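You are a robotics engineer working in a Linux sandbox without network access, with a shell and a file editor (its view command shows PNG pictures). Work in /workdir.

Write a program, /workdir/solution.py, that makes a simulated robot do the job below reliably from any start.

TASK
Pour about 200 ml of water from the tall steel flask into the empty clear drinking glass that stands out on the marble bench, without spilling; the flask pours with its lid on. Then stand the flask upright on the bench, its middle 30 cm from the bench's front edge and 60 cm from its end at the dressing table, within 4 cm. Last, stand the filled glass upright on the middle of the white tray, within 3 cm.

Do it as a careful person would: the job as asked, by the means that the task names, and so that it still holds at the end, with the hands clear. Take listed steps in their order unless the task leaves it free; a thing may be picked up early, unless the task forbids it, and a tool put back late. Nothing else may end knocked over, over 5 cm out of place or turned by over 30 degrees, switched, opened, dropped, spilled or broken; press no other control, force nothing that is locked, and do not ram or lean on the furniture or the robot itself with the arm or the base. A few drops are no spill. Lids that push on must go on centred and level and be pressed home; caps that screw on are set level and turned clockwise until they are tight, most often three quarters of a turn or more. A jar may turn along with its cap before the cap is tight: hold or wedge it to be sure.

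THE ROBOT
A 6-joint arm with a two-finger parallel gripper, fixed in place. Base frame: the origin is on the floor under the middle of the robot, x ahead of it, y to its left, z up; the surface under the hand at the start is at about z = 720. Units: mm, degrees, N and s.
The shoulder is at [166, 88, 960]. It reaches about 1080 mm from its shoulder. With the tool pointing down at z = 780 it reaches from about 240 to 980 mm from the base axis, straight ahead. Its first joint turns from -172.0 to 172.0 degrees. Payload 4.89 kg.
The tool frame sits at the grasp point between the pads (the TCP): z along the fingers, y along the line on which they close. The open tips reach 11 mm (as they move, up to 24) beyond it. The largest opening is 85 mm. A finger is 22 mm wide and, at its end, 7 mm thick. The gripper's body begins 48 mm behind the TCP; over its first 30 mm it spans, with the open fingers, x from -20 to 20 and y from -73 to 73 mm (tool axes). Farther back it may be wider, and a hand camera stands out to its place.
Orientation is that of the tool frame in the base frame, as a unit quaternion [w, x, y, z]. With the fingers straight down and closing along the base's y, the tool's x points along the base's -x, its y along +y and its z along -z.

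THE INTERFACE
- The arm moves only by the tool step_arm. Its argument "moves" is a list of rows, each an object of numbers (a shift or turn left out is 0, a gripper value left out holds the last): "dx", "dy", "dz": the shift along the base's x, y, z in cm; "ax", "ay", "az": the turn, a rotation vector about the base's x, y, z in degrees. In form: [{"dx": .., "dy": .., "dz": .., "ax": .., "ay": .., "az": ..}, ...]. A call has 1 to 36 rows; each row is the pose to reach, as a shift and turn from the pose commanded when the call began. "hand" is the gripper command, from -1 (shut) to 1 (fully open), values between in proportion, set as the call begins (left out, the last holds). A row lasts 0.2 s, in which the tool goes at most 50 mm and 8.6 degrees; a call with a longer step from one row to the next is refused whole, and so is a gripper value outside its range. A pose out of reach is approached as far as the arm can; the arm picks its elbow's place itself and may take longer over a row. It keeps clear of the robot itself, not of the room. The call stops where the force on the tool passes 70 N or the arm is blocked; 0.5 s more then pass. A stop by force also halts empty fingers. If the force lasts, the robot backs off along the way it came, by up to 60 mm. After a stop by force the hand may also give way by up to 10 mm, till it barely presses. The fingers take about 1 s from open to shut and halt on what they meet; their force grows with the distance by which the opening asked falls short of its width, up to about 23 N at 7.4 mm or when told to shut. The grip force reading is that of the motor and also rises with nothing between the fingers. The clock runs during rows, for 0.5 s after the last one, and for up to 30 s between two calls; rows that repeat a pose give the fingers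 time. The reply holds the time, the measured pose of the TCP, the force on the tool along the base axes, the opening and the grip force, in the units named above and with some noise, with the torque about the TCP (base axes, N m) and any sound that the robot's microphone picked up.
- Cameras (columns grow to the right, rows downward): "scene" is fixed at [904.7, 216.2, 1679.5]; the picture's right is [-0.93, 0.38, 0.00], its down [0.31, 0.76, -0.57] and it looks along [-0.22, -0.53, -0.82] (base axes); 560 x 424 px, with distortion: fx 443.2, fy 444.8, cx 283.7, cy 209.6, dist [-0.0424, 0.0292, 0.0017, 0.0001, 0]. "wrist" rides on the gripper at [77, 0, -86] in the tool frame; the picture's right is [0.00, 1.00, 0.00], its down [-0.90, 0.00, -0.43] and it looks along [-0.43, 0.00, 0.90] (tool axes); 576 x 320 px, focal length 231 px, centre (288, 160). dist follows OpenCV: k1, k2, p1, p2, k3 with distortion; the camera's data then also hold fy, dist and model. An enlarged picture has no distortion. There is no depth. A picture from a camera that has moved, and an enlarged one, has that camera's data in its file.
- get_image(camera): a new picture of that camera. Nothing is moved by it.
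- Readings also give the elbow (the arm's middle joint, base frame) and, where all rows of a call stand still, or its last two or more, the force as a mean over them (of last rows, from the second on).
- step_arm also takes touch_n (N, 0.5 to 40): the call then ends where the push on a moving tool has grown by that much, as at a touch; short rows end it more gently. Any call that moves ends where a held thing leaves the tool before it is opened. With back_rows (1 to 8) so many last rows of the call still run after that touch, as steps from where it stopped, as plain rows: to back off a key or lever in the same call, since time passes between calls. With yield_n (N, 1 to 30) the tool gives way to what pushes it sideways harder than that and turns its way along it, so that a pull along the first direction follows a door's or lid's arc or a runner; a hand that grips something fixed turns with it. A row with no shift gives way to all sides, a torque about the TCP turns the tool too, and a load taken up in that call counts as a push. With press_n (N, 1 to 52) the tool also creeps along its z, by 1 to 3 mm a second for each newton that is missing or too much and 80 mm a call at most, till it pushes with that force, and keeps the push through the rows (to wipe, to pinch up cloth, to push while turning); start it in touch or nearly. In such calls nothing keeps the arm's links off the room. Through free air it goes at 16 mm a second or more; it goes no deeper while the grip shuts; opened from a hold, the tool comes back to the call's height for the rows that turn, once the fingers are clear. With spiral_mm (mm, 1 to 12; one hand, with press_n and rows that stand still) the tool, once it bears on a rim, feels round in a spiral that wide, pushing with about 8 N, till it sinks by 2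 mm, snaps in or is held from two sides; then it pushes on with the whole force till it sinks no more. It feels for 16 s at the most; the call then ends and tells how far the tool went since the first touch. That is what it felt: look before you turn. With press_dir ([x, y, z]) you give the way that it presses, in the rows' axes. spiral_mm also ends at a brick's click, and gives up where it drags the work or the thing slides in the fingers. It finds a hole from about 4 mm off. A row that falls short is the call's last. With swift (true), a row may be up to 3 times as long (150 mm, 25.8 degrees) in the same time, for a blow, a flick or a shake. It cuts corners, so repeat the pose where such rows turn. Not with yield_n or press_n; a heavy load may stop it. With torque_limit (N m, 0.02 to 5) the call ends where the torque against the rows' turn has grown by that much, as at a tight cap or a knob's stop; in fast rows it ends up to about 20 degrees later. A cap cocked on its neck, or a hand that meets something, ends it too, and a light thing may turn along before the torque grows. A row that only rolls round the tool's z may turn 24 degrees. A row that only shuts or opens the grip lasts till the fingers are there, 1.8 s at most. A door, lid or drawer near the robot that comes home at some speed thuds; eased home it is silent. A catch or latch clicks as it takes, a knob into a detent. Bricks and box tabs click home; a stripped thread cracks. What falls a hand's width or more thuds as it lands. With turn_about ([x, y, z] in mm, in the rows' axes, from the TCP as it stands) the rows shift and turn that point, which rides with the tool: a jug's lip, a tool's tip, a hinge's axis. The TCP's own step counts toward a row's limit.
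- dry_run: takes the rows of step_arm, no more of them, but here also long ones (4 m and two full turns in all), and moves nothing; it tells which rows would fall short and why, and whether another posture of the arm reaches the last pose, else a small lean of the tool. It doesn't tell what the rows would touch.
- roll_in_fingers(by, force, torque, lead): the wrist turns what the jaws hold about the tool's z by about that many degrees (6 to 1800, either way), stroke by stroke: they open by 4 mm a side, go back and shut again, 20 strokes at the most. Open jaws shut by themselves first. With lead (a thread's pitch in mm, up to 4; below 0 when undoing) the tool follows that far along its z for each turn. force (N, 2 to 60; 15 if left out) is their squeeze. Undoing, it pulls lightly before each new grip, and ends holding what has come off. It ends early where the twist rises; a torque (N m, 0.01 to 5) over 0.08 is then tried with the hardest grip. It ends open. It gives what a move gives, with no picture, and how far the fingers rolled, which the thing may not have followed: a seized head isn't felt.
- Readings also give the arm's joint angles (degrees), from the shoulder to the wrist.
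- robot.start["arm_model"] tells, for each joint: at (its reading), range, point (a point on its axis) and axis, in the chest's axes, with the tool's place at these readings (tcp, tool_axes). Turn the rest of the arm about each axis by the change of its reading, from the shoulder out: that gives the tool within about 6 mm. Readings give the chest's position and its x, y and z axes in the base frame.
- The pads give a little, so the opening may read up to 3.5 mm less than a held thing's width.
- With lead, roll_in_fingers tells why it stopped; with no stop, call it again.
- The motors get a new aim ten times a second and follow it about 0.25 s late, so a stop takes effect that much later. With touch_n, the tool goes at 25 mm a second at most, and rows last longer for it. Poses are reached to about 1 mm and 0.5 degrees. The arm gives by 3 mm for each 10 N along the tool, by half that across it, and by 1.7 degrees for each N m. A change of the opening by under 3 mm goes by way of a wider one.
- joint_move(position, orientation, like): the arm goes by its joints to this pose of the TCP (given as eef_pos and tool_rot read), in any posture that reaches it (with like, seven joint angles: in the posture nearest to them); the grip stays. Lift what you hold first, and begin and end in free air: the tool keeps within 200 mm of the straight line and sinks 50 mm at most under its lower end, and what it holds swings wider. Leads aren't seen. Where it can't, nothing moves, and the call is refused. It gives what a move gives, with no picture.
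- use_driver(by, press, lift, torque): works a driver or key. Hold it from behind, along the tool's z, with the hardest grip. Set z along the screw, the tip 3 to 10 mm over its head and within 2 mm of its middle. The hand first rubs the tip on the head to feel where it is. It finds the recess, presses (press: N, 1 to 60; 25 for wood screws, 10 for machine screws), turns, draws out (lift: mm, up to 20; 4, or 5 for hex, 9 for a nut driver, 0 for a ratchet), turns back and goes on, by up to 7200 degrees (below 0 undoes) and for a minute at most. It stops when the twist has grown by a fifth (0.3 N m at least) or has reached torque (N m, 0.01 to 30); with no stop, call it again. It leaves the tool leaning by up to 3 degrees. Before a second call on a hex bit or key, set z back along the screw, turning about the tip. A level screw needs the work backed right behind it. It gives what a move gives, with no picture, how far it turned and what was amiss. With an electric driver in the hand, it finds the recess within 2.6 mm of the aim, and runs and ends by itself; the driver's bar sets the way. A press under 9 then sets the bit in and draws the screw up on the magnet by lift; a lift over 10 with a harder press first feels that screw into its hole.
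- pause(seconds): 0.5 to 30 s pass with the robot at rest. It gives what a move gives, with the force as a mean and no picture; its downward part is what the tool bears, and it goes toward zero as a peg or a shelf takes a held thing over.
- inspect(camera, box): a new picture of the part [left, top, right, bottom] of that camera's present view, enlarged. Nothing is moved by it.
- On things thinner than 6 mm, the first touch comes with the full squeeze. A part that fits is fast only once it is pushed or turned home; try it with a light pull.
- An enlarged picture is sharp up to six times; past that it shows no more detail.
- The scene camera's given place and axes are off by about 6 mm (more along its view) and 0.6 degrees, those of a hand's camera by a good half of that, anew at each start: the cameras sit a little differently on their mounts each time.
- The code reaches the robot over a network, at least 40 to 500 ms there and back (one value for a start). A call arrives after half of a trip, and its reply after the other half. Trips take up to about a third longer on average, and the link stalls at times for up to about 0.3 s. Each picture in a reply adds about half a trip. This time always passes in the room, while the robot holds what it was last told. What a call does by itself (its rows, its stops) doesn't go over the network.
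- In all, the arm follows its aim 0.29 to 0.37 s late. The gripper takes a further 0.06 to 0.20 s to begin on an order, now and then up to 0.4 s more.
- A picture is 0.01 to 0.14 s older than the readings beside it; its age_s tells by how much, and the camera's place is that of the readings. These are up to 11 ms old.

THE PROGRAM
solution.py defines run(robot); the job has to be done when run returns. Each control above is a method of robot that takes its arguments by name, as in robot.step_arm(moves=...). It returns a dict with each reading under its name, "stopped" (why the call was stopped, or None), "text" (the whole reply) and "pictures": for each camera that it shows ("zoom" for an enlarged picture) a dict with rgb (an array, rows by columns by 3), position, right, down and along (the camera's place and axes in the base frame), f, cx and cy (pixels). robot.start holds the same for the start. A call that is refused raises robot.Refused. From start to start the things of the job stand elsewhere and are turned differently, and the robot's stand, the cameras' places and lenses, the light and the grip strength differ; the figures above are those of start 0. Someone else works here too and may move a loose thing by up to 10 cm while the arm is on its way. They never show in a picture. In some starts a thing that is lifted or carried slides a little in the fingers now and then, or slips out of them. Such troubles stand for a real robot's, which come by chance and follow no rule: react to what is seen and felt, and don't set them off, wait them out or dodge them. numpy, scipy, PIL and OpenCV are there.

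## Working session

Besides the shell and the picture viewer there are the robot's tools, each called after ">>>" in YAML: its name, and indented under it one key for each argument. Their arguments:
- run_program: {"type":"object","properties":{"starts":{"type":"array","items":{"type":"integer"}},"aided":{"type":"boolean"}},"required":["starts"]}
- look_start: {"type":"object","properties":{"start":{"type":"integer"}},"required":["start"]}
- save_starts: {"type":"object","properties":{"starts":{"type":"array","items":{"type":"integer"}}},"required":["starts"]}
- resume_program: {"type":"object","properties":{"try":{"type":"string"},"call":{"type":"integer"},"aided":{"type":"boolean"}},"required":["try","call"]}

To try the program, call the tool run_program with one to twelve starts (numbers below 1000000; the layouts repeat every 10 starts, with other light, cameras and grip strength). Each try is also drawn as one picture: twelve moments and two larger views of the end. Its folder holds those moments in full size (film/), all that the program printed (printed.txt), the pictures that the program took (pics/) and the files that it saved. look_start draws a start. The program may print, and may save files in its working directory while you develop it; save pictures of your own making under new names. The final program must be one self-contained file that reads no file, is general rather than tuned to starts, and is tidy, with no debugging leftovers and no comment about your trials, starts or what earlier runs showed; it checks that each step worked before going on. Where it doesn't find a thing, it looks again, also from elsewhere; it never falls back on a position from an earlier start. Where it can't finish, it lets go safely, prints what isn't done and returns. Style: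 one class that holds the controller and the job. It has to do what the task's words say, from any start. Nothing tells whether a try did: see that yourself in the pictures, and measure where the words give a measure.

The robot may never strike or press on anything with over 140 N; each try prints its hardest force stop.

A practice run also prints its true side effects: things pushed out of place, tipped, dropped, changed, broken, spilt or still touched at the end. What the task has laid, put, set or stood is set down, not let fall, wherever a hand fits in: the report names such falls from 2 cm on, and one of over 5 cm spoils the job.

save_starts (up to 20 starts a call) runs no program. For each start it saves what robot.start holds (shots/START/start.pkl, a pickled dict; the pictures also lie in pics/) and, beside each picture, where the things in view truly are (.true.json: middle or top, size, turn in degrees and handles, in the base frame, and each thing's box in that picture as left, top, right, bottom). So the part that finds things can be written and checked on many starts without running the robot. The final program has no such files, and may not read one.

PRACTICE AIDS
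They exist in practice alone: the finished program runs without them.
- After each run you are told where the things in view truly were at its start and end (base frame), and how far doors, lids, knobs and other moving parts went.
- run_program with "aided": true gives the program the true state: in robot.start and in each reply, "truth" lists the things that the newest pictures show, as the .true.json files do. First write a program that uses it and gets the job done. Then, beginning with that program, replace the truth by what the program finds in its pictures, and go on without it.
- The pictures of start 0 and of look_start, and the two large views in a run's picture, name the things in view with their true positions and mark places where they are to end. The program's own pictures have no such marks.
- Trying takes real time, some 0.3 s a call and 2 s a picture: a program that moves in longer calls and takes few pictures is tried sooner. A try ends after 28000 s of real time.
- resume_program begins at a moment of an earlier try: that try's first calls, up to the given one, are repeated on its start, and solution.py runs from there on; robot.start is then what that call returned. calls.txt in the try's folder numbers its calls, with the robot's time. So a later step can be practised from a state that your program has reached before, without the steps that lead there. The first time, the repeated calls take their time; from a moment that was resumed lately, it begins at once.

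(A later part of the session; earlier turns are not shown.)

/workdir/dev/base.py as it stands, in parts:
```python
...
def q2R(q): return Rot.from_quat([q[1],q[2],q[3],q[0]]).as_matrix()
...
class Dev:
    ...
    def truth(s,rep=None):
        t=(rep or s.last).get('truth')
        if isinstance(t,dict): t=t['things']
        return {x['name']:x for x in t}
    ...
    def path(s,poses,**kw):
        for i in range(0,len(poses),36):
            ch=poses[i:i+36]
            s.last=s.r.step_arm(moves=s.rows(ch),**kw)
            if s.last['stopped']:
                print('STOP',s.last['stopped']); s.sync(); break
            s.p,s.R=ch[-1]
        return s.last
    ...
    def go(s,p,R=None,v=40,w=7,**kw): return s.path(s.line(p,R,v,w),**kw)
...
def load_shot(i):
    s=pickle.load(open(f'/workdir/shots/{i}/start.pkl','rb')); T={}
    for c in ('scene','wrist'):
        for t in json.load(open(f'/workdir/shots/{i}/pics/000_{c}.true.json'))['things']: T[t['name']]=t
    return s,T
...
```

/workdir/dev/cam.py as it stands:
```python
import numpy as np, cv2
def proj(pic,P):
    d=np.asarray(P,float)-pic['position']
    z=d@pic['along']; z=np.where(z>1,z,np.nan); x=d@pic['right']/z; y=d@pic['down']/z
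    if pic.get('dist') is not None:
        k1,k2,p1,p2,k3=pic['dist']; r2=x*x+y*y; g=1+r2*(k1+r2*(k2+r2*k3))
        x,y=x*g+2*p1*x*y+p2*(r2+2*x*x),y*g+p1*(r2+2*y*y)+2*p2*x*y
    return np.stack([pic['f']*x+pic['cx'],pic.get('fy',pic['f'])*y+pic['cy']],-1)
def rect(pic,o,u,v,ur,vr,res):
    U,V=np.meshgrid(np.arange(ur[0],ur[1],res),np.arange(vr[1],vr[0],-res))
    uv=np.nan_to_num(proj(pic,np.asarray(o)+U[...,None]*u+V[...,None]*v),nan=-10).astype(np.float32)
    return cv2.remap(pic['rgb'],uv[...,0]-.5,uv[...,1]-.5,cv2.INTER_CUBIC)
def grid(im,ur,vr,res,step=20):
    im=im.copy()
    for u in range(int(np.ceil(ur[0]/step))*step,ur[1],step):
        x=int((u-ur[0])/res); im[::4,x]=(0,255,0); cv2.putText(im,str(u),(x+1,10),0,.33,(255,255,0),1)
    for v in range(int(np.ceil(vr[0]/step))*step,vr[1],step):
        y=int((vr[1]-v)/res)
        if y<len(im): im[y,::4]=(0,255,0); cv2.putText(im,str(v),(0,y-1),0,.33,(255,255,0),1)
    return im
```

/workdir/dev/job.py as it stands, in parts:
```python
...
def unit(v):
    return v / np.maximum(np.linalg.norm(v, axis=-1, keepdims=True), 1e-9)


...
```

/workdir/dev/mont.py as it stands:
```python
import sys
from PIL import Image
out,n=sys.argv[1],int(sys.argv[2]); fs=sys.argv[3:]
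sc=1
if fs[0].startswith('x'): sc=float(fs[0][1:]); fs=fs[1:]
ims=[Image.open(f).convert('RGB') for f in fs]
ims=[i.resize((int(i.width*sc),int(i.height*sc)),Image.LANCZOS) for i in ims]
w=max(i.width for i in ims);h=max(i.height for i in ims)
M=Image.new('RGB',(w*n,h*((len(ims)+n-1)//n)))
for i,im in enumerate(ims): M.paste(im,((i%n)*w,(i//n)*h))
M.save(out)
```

```bash
cd /workdir; for s in 20 21 22 25 26; do echo == $s; awk '/plan_hook/{f=1} f{print} /take True/{if(f)exit}' runs/016_start$s/printed.txt | grep -E "plan_|look flask|touch_n|hand'" | uniq | cut -c1-150; done
```

```text
== 20
<< plan_hook (1, 10)
<< plan_push (np.float64(39.66512798627858), (0.0, 88.0, 270.0, 12.5, 45.0, (35.0, 24.0)), 20.0)
#20 t32 step_arm 7 {'hand': -1.0} p [465.1, -310.1, 1230.1] F [0.03, -0.01, -0.06] M [0.0, -0.02, 0.02] w 0.2 q5 -65 q6 -19  
      look flask: flask [ 645.9 -518.4  167. ] tilt 0 glass [739.0, -122.0, 786.0] 0
#25 t46 step_arm 9 {'touch_n': 4.0} p [548.0, -364.0, 989.0] F [0.4, 0.2, -0.7] M [-0.01, 0.01, -0.03] w 0.2 q5 -142 q6 90  
      look flask: flask [ 645.9 -518.4  167. ] tilt 0 glass [739.0, -122.0, 786.0] 0
#29 t56 step_arm 36 {'touch_n': 12.0} p [538.7, -491.0, 990.5] F [-0.3, 1.5, 0.5] M [0.02, 0.02, -0.02] w 0.2 q5 -107 q6 90  
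#31 t63 step_arm 7 {'hand': 1.0} p [508.7, -418.5, 990.4] F [0.06, 0.0, 0.07] M [0.0, 0.0, -0.02] w 85.2 q5 -111 q6 90  
      look flask: flask [ 636.3 -522.9 -176. ] tilt 0 glass [739.0, -122.0, 786.0] 0
<< plan_hook (1, 0)
#42 t82 step_arm 7 {'hand': 0.2941176470588236} p [476.0, -457.0, 1189.5] F [0.11, -0.02, 0.12] M [0.04, 0.01, 0.01] w 55.1 q5 -39 q6 -35  
      look flask: flask [ 636.3 -522.9 -176. ] tilt 0 glass [739.0, -122.0, 786.0] 0
#47 t98 step_arm 11 {'touch_n': 4.0} p [550.6, -437.1, 931.3] F [0.5, 0.4, -0.5] M [-0.03, -0.03, 0.01] w 55.1 q5 -138 q6 90  
      look flask: flask [ 636.3 -522.9 -176. ] tilt 0 glass [739.0, -122.0, 786.0] 0
#54 t107 step_arm 22 {'touch_n': 2.0} p [558.1, -536.2, 932.4] F [0.5, -0.2, 0.6] M [0.02, 0.02, -0.01] w 55.1 q5 -131 q6 90  
#55 t114 step_arm 7 {'hand': 1.0} p [558.1, -536.1, 932.2] F [-0.11, 0.17, -1.06] M [-0.05, 0.01, -0.05] w 75.0 q5 -131 q6 90  
== 21
<< plan_hook (-1, -20)
<< plan_push (45.0, (0.0, 88.0, 270.0, 12.5, 45.0, (35.0, 24.0)), 30.0)
#20 t29 step_arm 7 {'hand': -1.0} p [550.3, -104.7, 1230.5] F [0.1, -0.04, 0.14] M [-0.01, -0.01, 0.0] w 0.0 q5 -67 q6 -18  
      look flask: flask [ 619.8 -438.   165. ] tilt 0 glass [698.0, -145.0, 786.0] 0
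#25 t43 step_arm 9 {'touch_n': 4.0} p [444.5, -515.0, 989.3] F [-0.1, -0.4, 0.6] M [0.02, 0.0, 0.04] w 0.0 q5 38 q6 -90  
      look flask: flask [ 619.8 -438.   165. ] tilt 0 glass [698.0, -145.0, 786.0] 0
#29 t50 step_arm 23 {'touch_n': 12.0} p [513.6, -438.2, 990.5] F [-1.4, -0.5, -0.2] M [0.0, -0.02, 0.03] w 0.0 q5 29 q6 -90  
#30 t56 step_arm 23 {'touch_n': 12.0} p [512.8, -382.6, 989.7] F [-1.3, -1.2, -0.1] M [0.01, 0.04, 0.03] w 0.0 q5 9 q6 -90  
#32 t62 step_arm 7 {'hand': 1.0} p [438.4, -409.6, 990.5] F [0.03, 0.02, -0.06] M [-0.01, 0.0, -0.05] w 85.3 q5 18 q6 -91  
      look flask: flask [ 607.8 -421.8  135. ] tilt 0 glass [698.0, -145.0, 786.0] 0
<< plan_hook (-1, 0)
#43 t80 step_arm 7 {'hand': 0.2941176470588236} p [451.0, -376.9, 1190.0] F [-0.03, 0.02, 0.02] M [0.0, -0.01, -0.01] w 55.2 q5 -38 q6 -37  
      look flask: flask [ 607.8 -421.8  135. ] tilt 0 glass [698.0, -145.0, 786.0] 0
#48 t95 step_arm 11 {'touch_n': 4.0} p [487.8, -430.8, 933.2] F [0.7, -0.2, -0.8] M [0.01, 0.0, 0.02] w 55.2 q5 34 q6 -90  
      look flask: flask [ 607.8 -421.8  135. ] tilt 0 glass [698.0, -145.0, 786.0] 0
#55 t104 step_arm 22 {'touch_n': 2.0} p [558.1, -359.7, 932.4] F [-0.4, 0.9, 0.0] M [0.02, 0.01, 0.02] w 55.2 q5 26 q6 -90  
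#56 t110 step_arm 7 {'hand': 1.0} p [558.0, -359.8, 932.1] F [-0.08, 0.09, -1.56] M [-0.03, -0.01, 0.0] w 74.6 q5 26 q6 -90  
== 22
<< plan_hook (-1, -20)
<< plan_push (45.0, (0.0, 88.0, 270.0, 12.5, 45.0, (35.0, 24.0)), 30.0)
#20 t36 step_arm 7 {'hand': -1.0} p [484.8, -281.4, 1230.7] F [-0.06, 0.08, -0.18] M [0.01, -0.02, -0.02] w 0.1 q5 -65 q6 -19  
      look flask: flask [ 543.8 -577.8  135. ] tilt 0 glass [629.0, -124.0, 786.0] 0
#25 t52 step_arm 9 {'touch_n': 4.0} p [353.0, -557.3, 989.7] F [0.3, -0.7, 0.0] M [0.03, 0.0, 0.02] w 0.1 q5 22 q6 -90  
      look flask: flask [ 543.8 -577.8  135. ] tilt 0 glass [629.0, -124.0, 786.0] 0
#29 t61 step_arm 23 {'touch_n': 12.0} p [451.4, -525.0, 989.5] F [-1.3, -1.0, 0.2] M [-0.01, 0.02, 0.01] w 0.1 q5 10 q6 -90  
#30 t66 step_arm 23 {'touch_n': 12.0} p [479.0, -476.7, 990.0] F [-1.8, -0.5, 0.6] M [0.04, -0.04, -0.01] w 0.1 q5 -16 q6 -89  
#32 t73 step_arm 7 {'hand': 1.0} p [400.4, -462.7, 989.4] F [0.02, 0.1, 0.06] M [0.02, 0.02, -0.02] w 84.7 q5 -5 q6 -89  
      look flask: flask [ 542.  -557.8  105. ] tilt 0 glass [629.0, -124.0, 786.0] 0
<< plan_hook (-1, 0)
#43 t95 step_arm 7 {'hand': 0.2941176470588236} p [453.5, -421.0, 1190.6] F [-0.06, -0.03, -0.03] M [0.01, 0.02, -0.01] w 54.8 q5 -89 q6 -0  
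      look flask: flask [ 542.  -557.8  105. ] tilt 0 glass [629.0, -124.0, 786.0] 0
#48 t112 step_arm 11 {'touch_n': 4.0} p [432.2, -503.0, 930.9] F [0.3, 0.5, 0.4] M [0.02, 0.0, -0.02] w 54.8 q5 14 q6 -90  
      look flask: flask [ 542.  -557.8  105. ] tilt 0 glass [629.0, -124.0, 786.0] 0
#55 t123 step_arm 22 {'touch_n': 2.0} p [528.2, -479.3, 932.4] F [-0.6, 0.1, -0.4] M [-0.01, 0.01, 0.03] w 54.8 q5 5 q6 -89  
#56 t131 step_arm 7 {'hand': 1.0} p [529.1, -478.9, 932.1] F [-0.3, 1.46, -1.01] M [0.39, -0.67, 0.23] w 75.0 q5 5 q6 -89  
== 25
<< plan_hook (-1, -10)
<< plan_push (45.0, (0.0, 88.0, 270.0, 12.5, 45.0, (35.0, 24.0)), 20.0)
#20 t30 step_arm 7 {'hand': -1.0} p [555.8, -67.6, 1229.4] F [0.24, 0.1, -0.1] M [0.03, 0.03, -0.04] w 0.0 q5 -68 q6 -16  
      look flask: flask [ 885.  -257.2  156. ] tilt 0 glass [478.0, -28.0, 786.0] 0
#25 t43 step_arm 9 {'touch_n': 4.0} p [712.8, -323.0, 988.5] F [-0.2, -0.3, -0.1] M [-0.02, -0.01, -0.01] w 0.0 q5 12 q6 -90  
      look flask: flask [ 885.  -257.2  156. ] tilt 0 glass [478.0, -28.0, 786.0] 0
#29 t54 step_arm 36 {'touch_n': 12.0} p [783.2, -214.5, 989.7] F [-2.0, -0.8, 0.2] M [0.0, 0.0, 0.01] w 0.0 q5 -13 q6 -90  
#31 t60 step_arm 7 {'hand': 1.0} p [714.4, -255.2, 989.6] F [-0.02, 0.05, -0.17] M [-0.03, -0.01, 0.01] w 85.3 q5 -5 q6 -90  
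      look flask: flask [ 879.4 -247.2  138. ] tilt 0 glass [478.0, -28.0, 786.0] 0
<< plan_hook (-1, 0)
#42 t79 step_arm 7 {'hand': 0.2941176470588236} p [747.1, -141.9, 1189.1] F [0.04, 0.01, 0.14] M [0.03, 0.0, 0.0] w 55.0 q5 -112 q6 11  
      look flask: flask [ 879.4 -247.2  138. ] tilt 0 glass [478.0, -28.0, 786.0] 0
#47 t95 step_arm 11 {'touch_n': 4.0} p [758.8, -262.1, 932.8] F [0.6, -0.1, -0.2] M [0.0, -0.01, 0.0] w 55.0 q5 8 q6 -90  
      look flask: flask [ 879.4 -247.2  138. ] tilt 0 glass [478.0, -28.0, 786.0] 0
#54 t104 step_arm 22 {'touch_n': 2.0} p [826.4, -188.9, 932.0] F [0.0, 0.3, -0.4] M [0.01, 0.01, -0.01] w 55.0 q5 0 q6 -89  
#55 t111 step_arm 7 {'hand': 1.0} p [826.4, -188.9, 931.9] F [-0.04, -0.23, 0.02] M [0.02, -0.02, -0.03] w 74.8 q5 0 q6 -89  
== 26
<< plan_hook (1, -40)
<< plan_push (45.0, (180.0, 66.0, 281.0, 10.0, 25.0, (26.0, 40.0)), 20.0)
#20 t31 step_arm 7 {'hand': -1.0} p [559.5, -17.2, 1231.7] F [-0.02, -0.05, 0.1] M [0.0, 0.0, 0.03] w 0.0 q5 -68 q6 -16  
      look flask: flask [ 820.  -554.2  -75. ] tilt 0 glass [660.0, -117.0, 786.0] 0
#25 t44 step_arm 8 {'touch_n': 4.0} p [668.6, -483.5, 1000.7] F [-0.6, -0.1, 0.1] M [0.0, 0.02, 0.0] w 0.0 q5 -30 q6 -90  
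      look flask: flask [ 820.  -554.2  -75. ] tilt 0 glass [660.0, -117.0, 786.0] 0
#29 t52 step_arm 23 {'touch_n': 12.0} p [773.2, -486.3, 1001.3] F [-1.7, 0.9, -1.1] M [-0.02, -0.02, -0.07] w 0.0 q5 -42 q6 -90  
#30 t57 step_arm 23 {'touch_n': 12.0} p [816.3, -463.4, 1001.2] F [-0.9, 2.4, 0.6] M [-0.02, -0.04, 0.03] w 0.0 q5 -76 q6 -90  
#32 t64 step_arm 7 {'hand': 1.0} p [748.0, -423.8, 1001.8] F [0.01, -0.04, -0.02] M [-0.01, -0.01, -0.01] w 84.7 q5 -74 q6 -90  
      look flask: flask [ 837.4 -541.1 -103. ] tilt 0 glass [660.0, -117.0, 786.0] 0
<< plan_hook (1, -10)
<< plan_push (45.0, (180.0, 66.0, 281.0, 10.0, 25.0, (26.0, 40.0)), 20.0)
#40 t76 step_arm 7 {'hand': -1.0} p [681.9, -438.2, 1189.8] F [-0.01, -0.14, -0.08] M [0.0, -0.02, 0.01] w 0.2 q5 -84 q6 -3  
      look flask: flask [ 837.4 -541.1 -103. ] tilt 0 glass [660.0, -117.0, 786.0] 0
#45 t89 step_arm 8 {'touch_n': 4.0} p [737.8, -407.1, 1000.6] F [1.1, -0.5, -0.6] M [0.0, -0.01, 0.01] w 0.2 q5 -79 q6 -90  
      look flask: flask [ 837.4 -541.1 -103. ] tilt 0 glass [660.0, -117.0, 786.0] 0
#49 t99 step_arm 36 {'touch_n': 12.0} p [854.6, -456.9, 1000.9] F [-0.3, 1.8, -0.6] M [0.0, -0.01, 0.03] w 0.2 q5 -103 q6 -90  
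#51 t106 step_arm 7 {'hand': 1.0} p [801.4, -398.2, 1001.2] F [0.14, -0.24, 0.0] M [0.01, 0.02, 0.0] w 85.1 q5 -105 q6 -90  
      look flask: flask [ 851.6 -536.7 -120. ] tilt 0 glass [660.0, -117.0, 786.0] 0
<< plan_hook (1, 0)
#59 t117 step_arm 7 {'hand': 0.2941176470588236} p [698.7, -425.0, 1190.2] F [0.02, 0.05, -0.01] M [0.02, -0.01, 0.0] w 55.2 q5 -85 q6 -2  
      look flask: flask [ 851.6 -536.7 -120. ] tilt 0 glass [660.0, -117.0, 786.0] 0
#64 t132 step_arm 11 {'touch_n': 4.0} p [731.5, -557.5, 933.0] F [0.2, -0.3, -0.5] M [-0.02, -0.02, 0.0] w 55.2 q5 -65 q6 90  
      look flask: flask [ 851.6 -536.7 -120. ] tilt 0 glass [660.0, -117.0, 786.0] 0
#71 t141 step_arm 22 {'touch_n': 2.0} p [818.8, -608.8, 931.8] F [1.1, -0.6, -1.2] M [0.0, 0.05, 0.0] w 55.2 q5 -68 q6 90  
#72 t148 step_arm 7 {'hand': 1.0} p [818.8, -608.9, 932.0] F [0.18, -0.26, 0.86] M [-0.07, -0.17, 0.07] w 74.9 q5 -68 q6 90  
```

```bash
cd /workdir; grep -E "^#1(5[2-9]|6[0-9]|7[0-2])|look" runs/016_start21/printed.txt | tail -22 | cut -c1-330; ls runs/016_start21/pics | tail -30 | tr '\n' ' '; python - <<'E'
import pickle,cv2
D=pickle.load(open('runs/016_start21/dump.pkl','rb'))
L=D['looks'][-4:]
for i,l in enumerate(L):
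    for c,p in l['pics']: cv2.imwrite(f'/tmp/l{i}_{c}.png',p['rgb'][...,::-1]); print(i,c,p['rgb'].shape)
E
python dev/mont.py /tmp/m.png 3 /tmp/l{0,1,2}_wrist.png /tmp/l{0,1,2}_scene.png
```

```text
      look glass: flask [ 560.5 -219.  -161. ] tilt 73 real tilt 73.4 cmd 75.2 tip(tool) [-154.6   79.6  -16.4] tip-rim: along -6.3 side 2.7 up 23.0 poured 66 glass [698.0, -145.0, 786.0] 0
      look glass: flask [ 561.7 -219.8 -164. ] tilt 74 real tilt 74.3 cmd 76.2 tip(tool) [-154.8   79.2  -17.7] tip-rim: along -6.2 side 1.2 up 23.5 poured 139 glass [698.0, -145.0, 786.0] 0
      look glass: flask [ 561.7 -219.8 -164. ] tilt 75 real tilt 75.0 cmd 76.9 tip(tool) [-154.7   79.5  -19.6] tip-rim: along -6.7 side 0.2 up 23.3 poured 173 glass [698.0, -145.0, 786.0] 0
      look flask: flask [ 508.8 -504.8  135. ] tilt 0 glass [698.0, -145.0, 786.0] 0
      look tray: flask [ 508.8 -504.8  135. ] tilt 0 glass [698.0, -145.0, 786.0] 0
      look glass: flask [ 508.8 -504.8  135. ] tilt 0 glass [698.0, -145.0, 786.0] 0
      look glass: flask [ 508.8 -504.8  135. ] tilt 0 glass [698.0, -145.0, 786.0] 0
#154 t380 step_arm 5  p [637.3, -122.5, 818.6] F [-1.0, -0.9, 0.4] M [0.01, 0.0, 0.02] w 85.4 q5 -81 q6 -0  
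      look glass: flask [ 508.8 -504.8  135. ] tilt 0 glass [698.0, -145.0, 786.0] 0
#157 t381 step_arm 1  p [637.3, -122.5, 818.8] F [0.01, 0.04, -0.24] M [0.04, 0.0, -0.01] w 85.4 q5 -81 q6 -0  
#158 t386 step_arm 22 {'touch_n': 2.0} p [697.6, -144.7, 819.3] F [-0.9, -0.5, 0.2] M [-0.02, 0.02, 0.01] w 85.4 q5 -82 q6 -0  
#159 t389 step_arm 7 {'hand': -1.0} p [697.4, -144.7, 819.3] F [-0.27, 0.21, -0.13] M [0.02, 0.0, 0.01] w 67.3 q5 -82 q6 -0  
#160 t391 step_arm 6  p [698.3, -145.2, 833.3] F [0.5, 0.3, -4.1] M [0.0, 0.02, 0.06] w 67.3 q5 -82 q6 -0  
#161 t392 step_arm 4  p [698.1, -145.1, 858.7] F [0.1, -0.5, -4.4] M [-0.03, 0.02, 0.0] w 67.3 q5 -82 q6 -0  
#162 t395 pause  {'seconds': 2.0} p [698.1, -145.1, 858.6] F [0.0, 0.11, -3.88] M [-0.02, 0.02, -0.02] w 67.3 q5 -82 q6 -0  
#163 t398 step_arm 12  p [878.4, -298.7, 864.6] F [-1.2, 1.7, -3.7] M [0.02, 0.01, -0.01] w 69.2 q5 -78 q6 -0  
      look tray: flask [ 508.8 -504.8  135. ] tilt 0 glass [860.0, -289.0, 794.0] 17
#166 t404 step_arm 20  p [666.7, -275.2, 1190.4] F [0.1, -0.7, -4.3] M [-0.06, -0.04, -0.03] w 68.8 q5 -65 q6 -0  
      look tray: flask [ 508.8 -504.8  135. ] tilt 0 glass [653.0, -267.0, 1116.0] 11
#169 t407 step_arm 14  p [817.1, -98.4, 1190.2] F [0.4, 0.8, -3.7] M [-0.08, -0.02, -0.04] w 68.8 q5 -148 q6 0  
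      look tray: flask [ 508.8 -504.8  135. ] tilt 0 glass [811.0, -84.0, 1116.0] 11
#172 t413 step_arm 24  p [952.7, -334.4, 933.1] F [-0.2, -1.3, 0.8] M [0.01, 0.02, 0.04] w 32.7 q5 -100 q6 -0 STOP stopped in row 21: the held thing left the tool; the commanded pose is 
174_zoom.json 174_zoom.png 175_wrist.json 175_wrist.png 176_zoom.json 176_zoom.png 181_wrist.json 181_wrist.png 182_zoom.json 182_zoom.png 185_wrist.json 185_wrist.png 186_zoom.json 186_zoom.png 188_wrist.json 188_wrist.png 189_zoom.json 189_zoom.png 198_wrist.json 198_wrist.png 199_zoom.json 199_zoom.png 201_wrist.json 201_wrist.png 202_zoom.json 202_zoom.png 204_wrist.json 204_wrist.png 205_zoom.json 205_zoom.png 0 wrist (320, 576, 3)
0 scene (420, 560, 3)
1 wrist (320, 576, 3)
1 scene (420, 560, 3)
2 wrist (320, 576, 3)
2 scene (420, 560, 3)
3 wrist (320, 576, 3)
3 scene (420, 560, 3)
```

View /tmp/m.png

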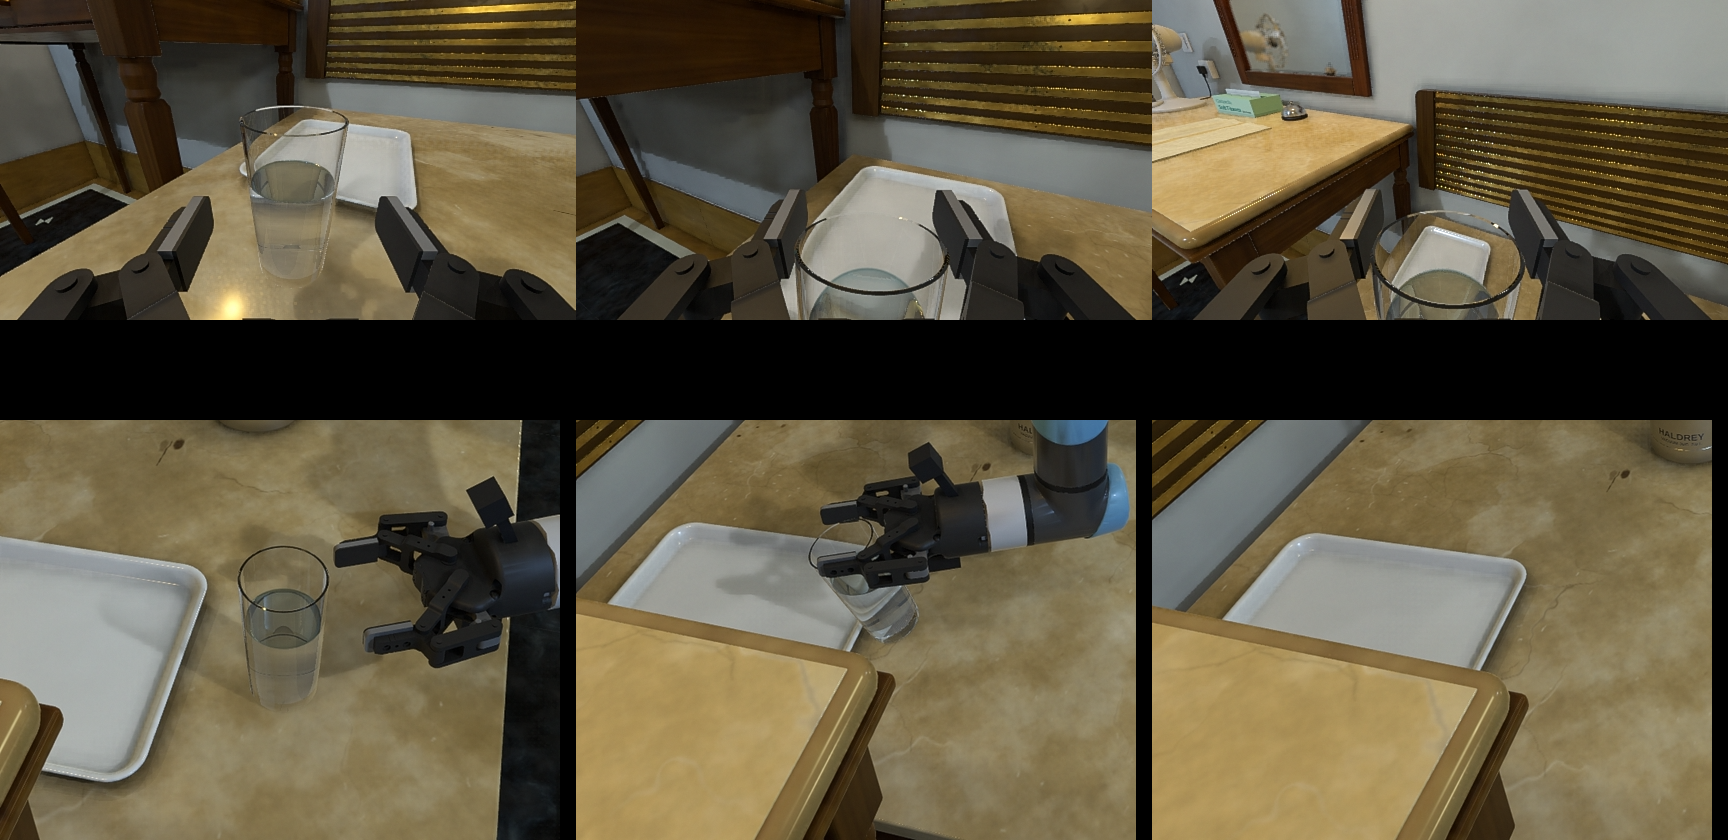

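```bash
cd /workdir; cat > solution.py <<'E'
import sys; sys.path.insert(0,'/workdir/dev')
from base import *
def run(robot):
    d=Dev(robot)
    def tell(tag):
        r=d.last; T=d.truth(robot.get_image(camera='scene')); g=T['drinking glass']
        print(tag,r['t'],r['eef_pos'],'F',r['contact_force'],'w',r['grip_width'],'g',r['grasp_force'],'glass',g['centre'],g['tilt'],r['stopped'],[l for l in r['text'].split('\n') if 'sound' in l or 'hear' in l])
    tell('start')
    p0=d.p.copy(); p1=np.array([879,-300,865.])
    for k in range(1,9):
        d.go(p0+(p1-p0)*k/8,v=20); tell(k)
E
cat runs/016_start21/calls.txt | sed -n 158,165p
```

```text
158 386.2 s step_arm
159 389.0 s step_arm
160 390.9 s step_arm
161 392.4 s step_arm
162 395.1 s pause
163 398.3 s step_arm
164 398.4 s get_image
165 398.6 s inspect
```

>>> resume_program:
  try: "016_start21"
  call: 162
  aided: true

```text
start 21: the program ran to its end; ended at 406 s after 17 calls; force stops 0; side effects: tray was pushed out of place; glass is still touched; picture: runs/017_start21/film.png
truly, at the start (base frame, mm): steel flask middle [605.0, -434.0, 866.0], turned 165.0 degrees; drinking glass middle [698.0, -145.0, 786.0], turned 58.0 degrees; marble bench top [569.0, -562.0, 720.0], turned -135.0 degrees; white tray middle [879.0, -300.0, 729.0], turned -134.0 degrees; flask lid middle [620.0, -438.0, 1012.0], turned 165.0 degrees
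truly, at the end (base frame, mm): steel flask middle [498.0, -494.0, 866.0], turned 135.0 degrees; drinking glass middle [866.0, -296.0, 794.0], turned 54.0 degrees; marble bench top [569.0, -562.0, 720.0], turned -135.0 degrees; white tray middle [992.0, -399.0, 729.0], turned -130.0 degrees; flask lid middle [509.0, -505.0, 1012.0], turned 135.0 degrees
start 395.1 [697.9, -145.2, 858.7] F [-0.3, 0.4, -4.4] w 67.3 g 42.5 glass [699.0, -145.0, 825.0] 0 None []
1 397.0 [720.3, -165.2, 861.2] F [-0.5, -1.1, 2.7] w 70.5 g 42.2 glass [728.0, -169.0, 786.0] 1 None []
2 398.3 [742.6, -182.9, 861.9] F [-0.8, 2.7, 4.6] w 70.5 g 42.6 glass [747.0, -185.0, 787.0] 3 None []
3 399.6 [765.9, -201.9, 862.6] F [0.0, 4.9, 5.5] w 70.5 g 41.9 glass [760.0, -200.0, 790.0] 13 None []
4 400.9 [788.1, -222.0, 861.7] F [-1.3, 0.5, -2.3] w 70.5 g 41.4 glass [776.0, -219.0, 791.0] 19 None []
5 402.2 [810.6, -241.9, 862.3] F [-0.1, 1.4, -4.1] w 70.5 g 41.1 glass [798.0, -239.0, 792.0] 19 None []
6 403.5 [833.7, -260.7, 862.4] F [-0.4, -0.3, -4.0] w 70.5 g 41.3 glass [821.0, -258.0, 792.0] 19 None []
7 404.9 [855.9, -280.2, 863.3] F [-0.4, 0.5, -4.3] w 70.5 g 41.3 glass [843.0, -277.0, 793.0] 19 None []
8 406.2 [879.1, -299.4, 864.6] F [-0.3, -0.3, -3.4] w 70.5 g 41.5 glass [866.0, -296.0, 794.0] 19 None []
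```

```bash
cd /workdir/dev; cat > /tmp/c.py <<'E'
import sys; sys.path.insert(0,'/workdir/dev')
from base import *
import job
ims=[]
for i in (3,6,7,8,13,16,18,12):
    s,T=load_shot(i); pic=s['pictures']['scene']; p=np.array(s['eef_pos']); R=q2R(s['tool_rot'])
    v=R.T@unit(p-np.array(pic['position'])); print(i,v.round(2))
    im=rect(pic,p,R[:,0],-R[:,2],(-140,140),(-40,300),0.7)
    im=np.clip(255*(im/255.)**.55,0,255).astype(np.uint8)
    ims.append(grid(im,(-140,140),(-40,300),0.7,40))
cv2.imwrite('/tmp/m.png',np.vstack([np.hstack(ims[:4]),np.hstack(ims[4:])])[...,::-1])
E
python /tmp/c.py
```

```text
3 [ 0.45 -0.49  0.74]Traceback (most recent call last):
  File "/tmp/c.py", line 8, in <module>
    im=rect(pic,p,R[:,0],-R[:,2],(-140,140),(-40,300),0.7)
       ^^^^
NameError: name 'rect' is not defined
```

View /tmp/m.png

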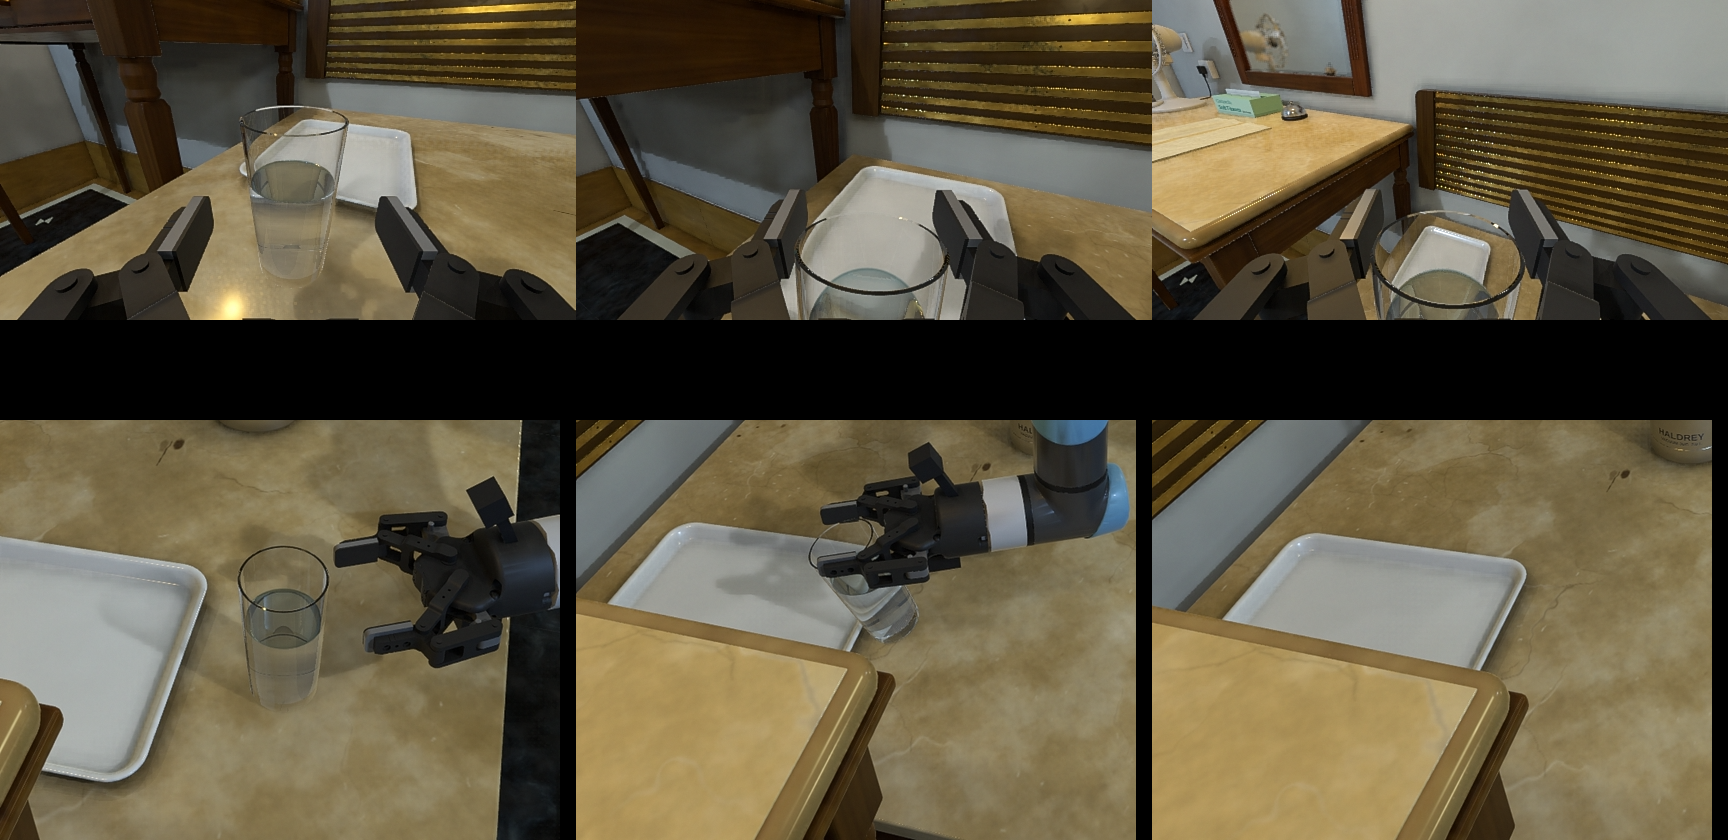

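```bash
cd /workdir/dev; cat > /tmp/c.py <<'E'
import sys,glob; sys.path.insert(0,'/workdir/dev')
from base import *
from cam import *
ims=[]
for f in sorted(glob.glob('../runs/016*/dump.pkl')):
    D=pickle.load(open(f,'rb'))
    for l in D['looks']:
        if l['name']=='flask' and l['load'] is None and abs(abs(l['pose'][5])-90)<2 and l['pose'][2]<940:
            p,R=l['measured']; R=R.as_matrix(); pic=l['pics'][-1][1]
            im=rect(pic,p,R[:,0],-R[:,2],(-140,140),(-40,260),0.7)
            if (im.sum(2)==0).mean()>.3: continue
            im=np.clip(255*(im/255.)**.55,0,255).astype(np.uint8)
            ims.append(grid(im,(-140,140),(-40,260),0.7,40)); break
print(len(ims)); ims=(ims*8)[:8]
cv2.imwrite('/tmp/m.png',np.vstack([np.hstack(ims[:4]),np.hstack(ims[4:])])[...,::-1])
E
python /tmp/c.py
```

```text
8
```

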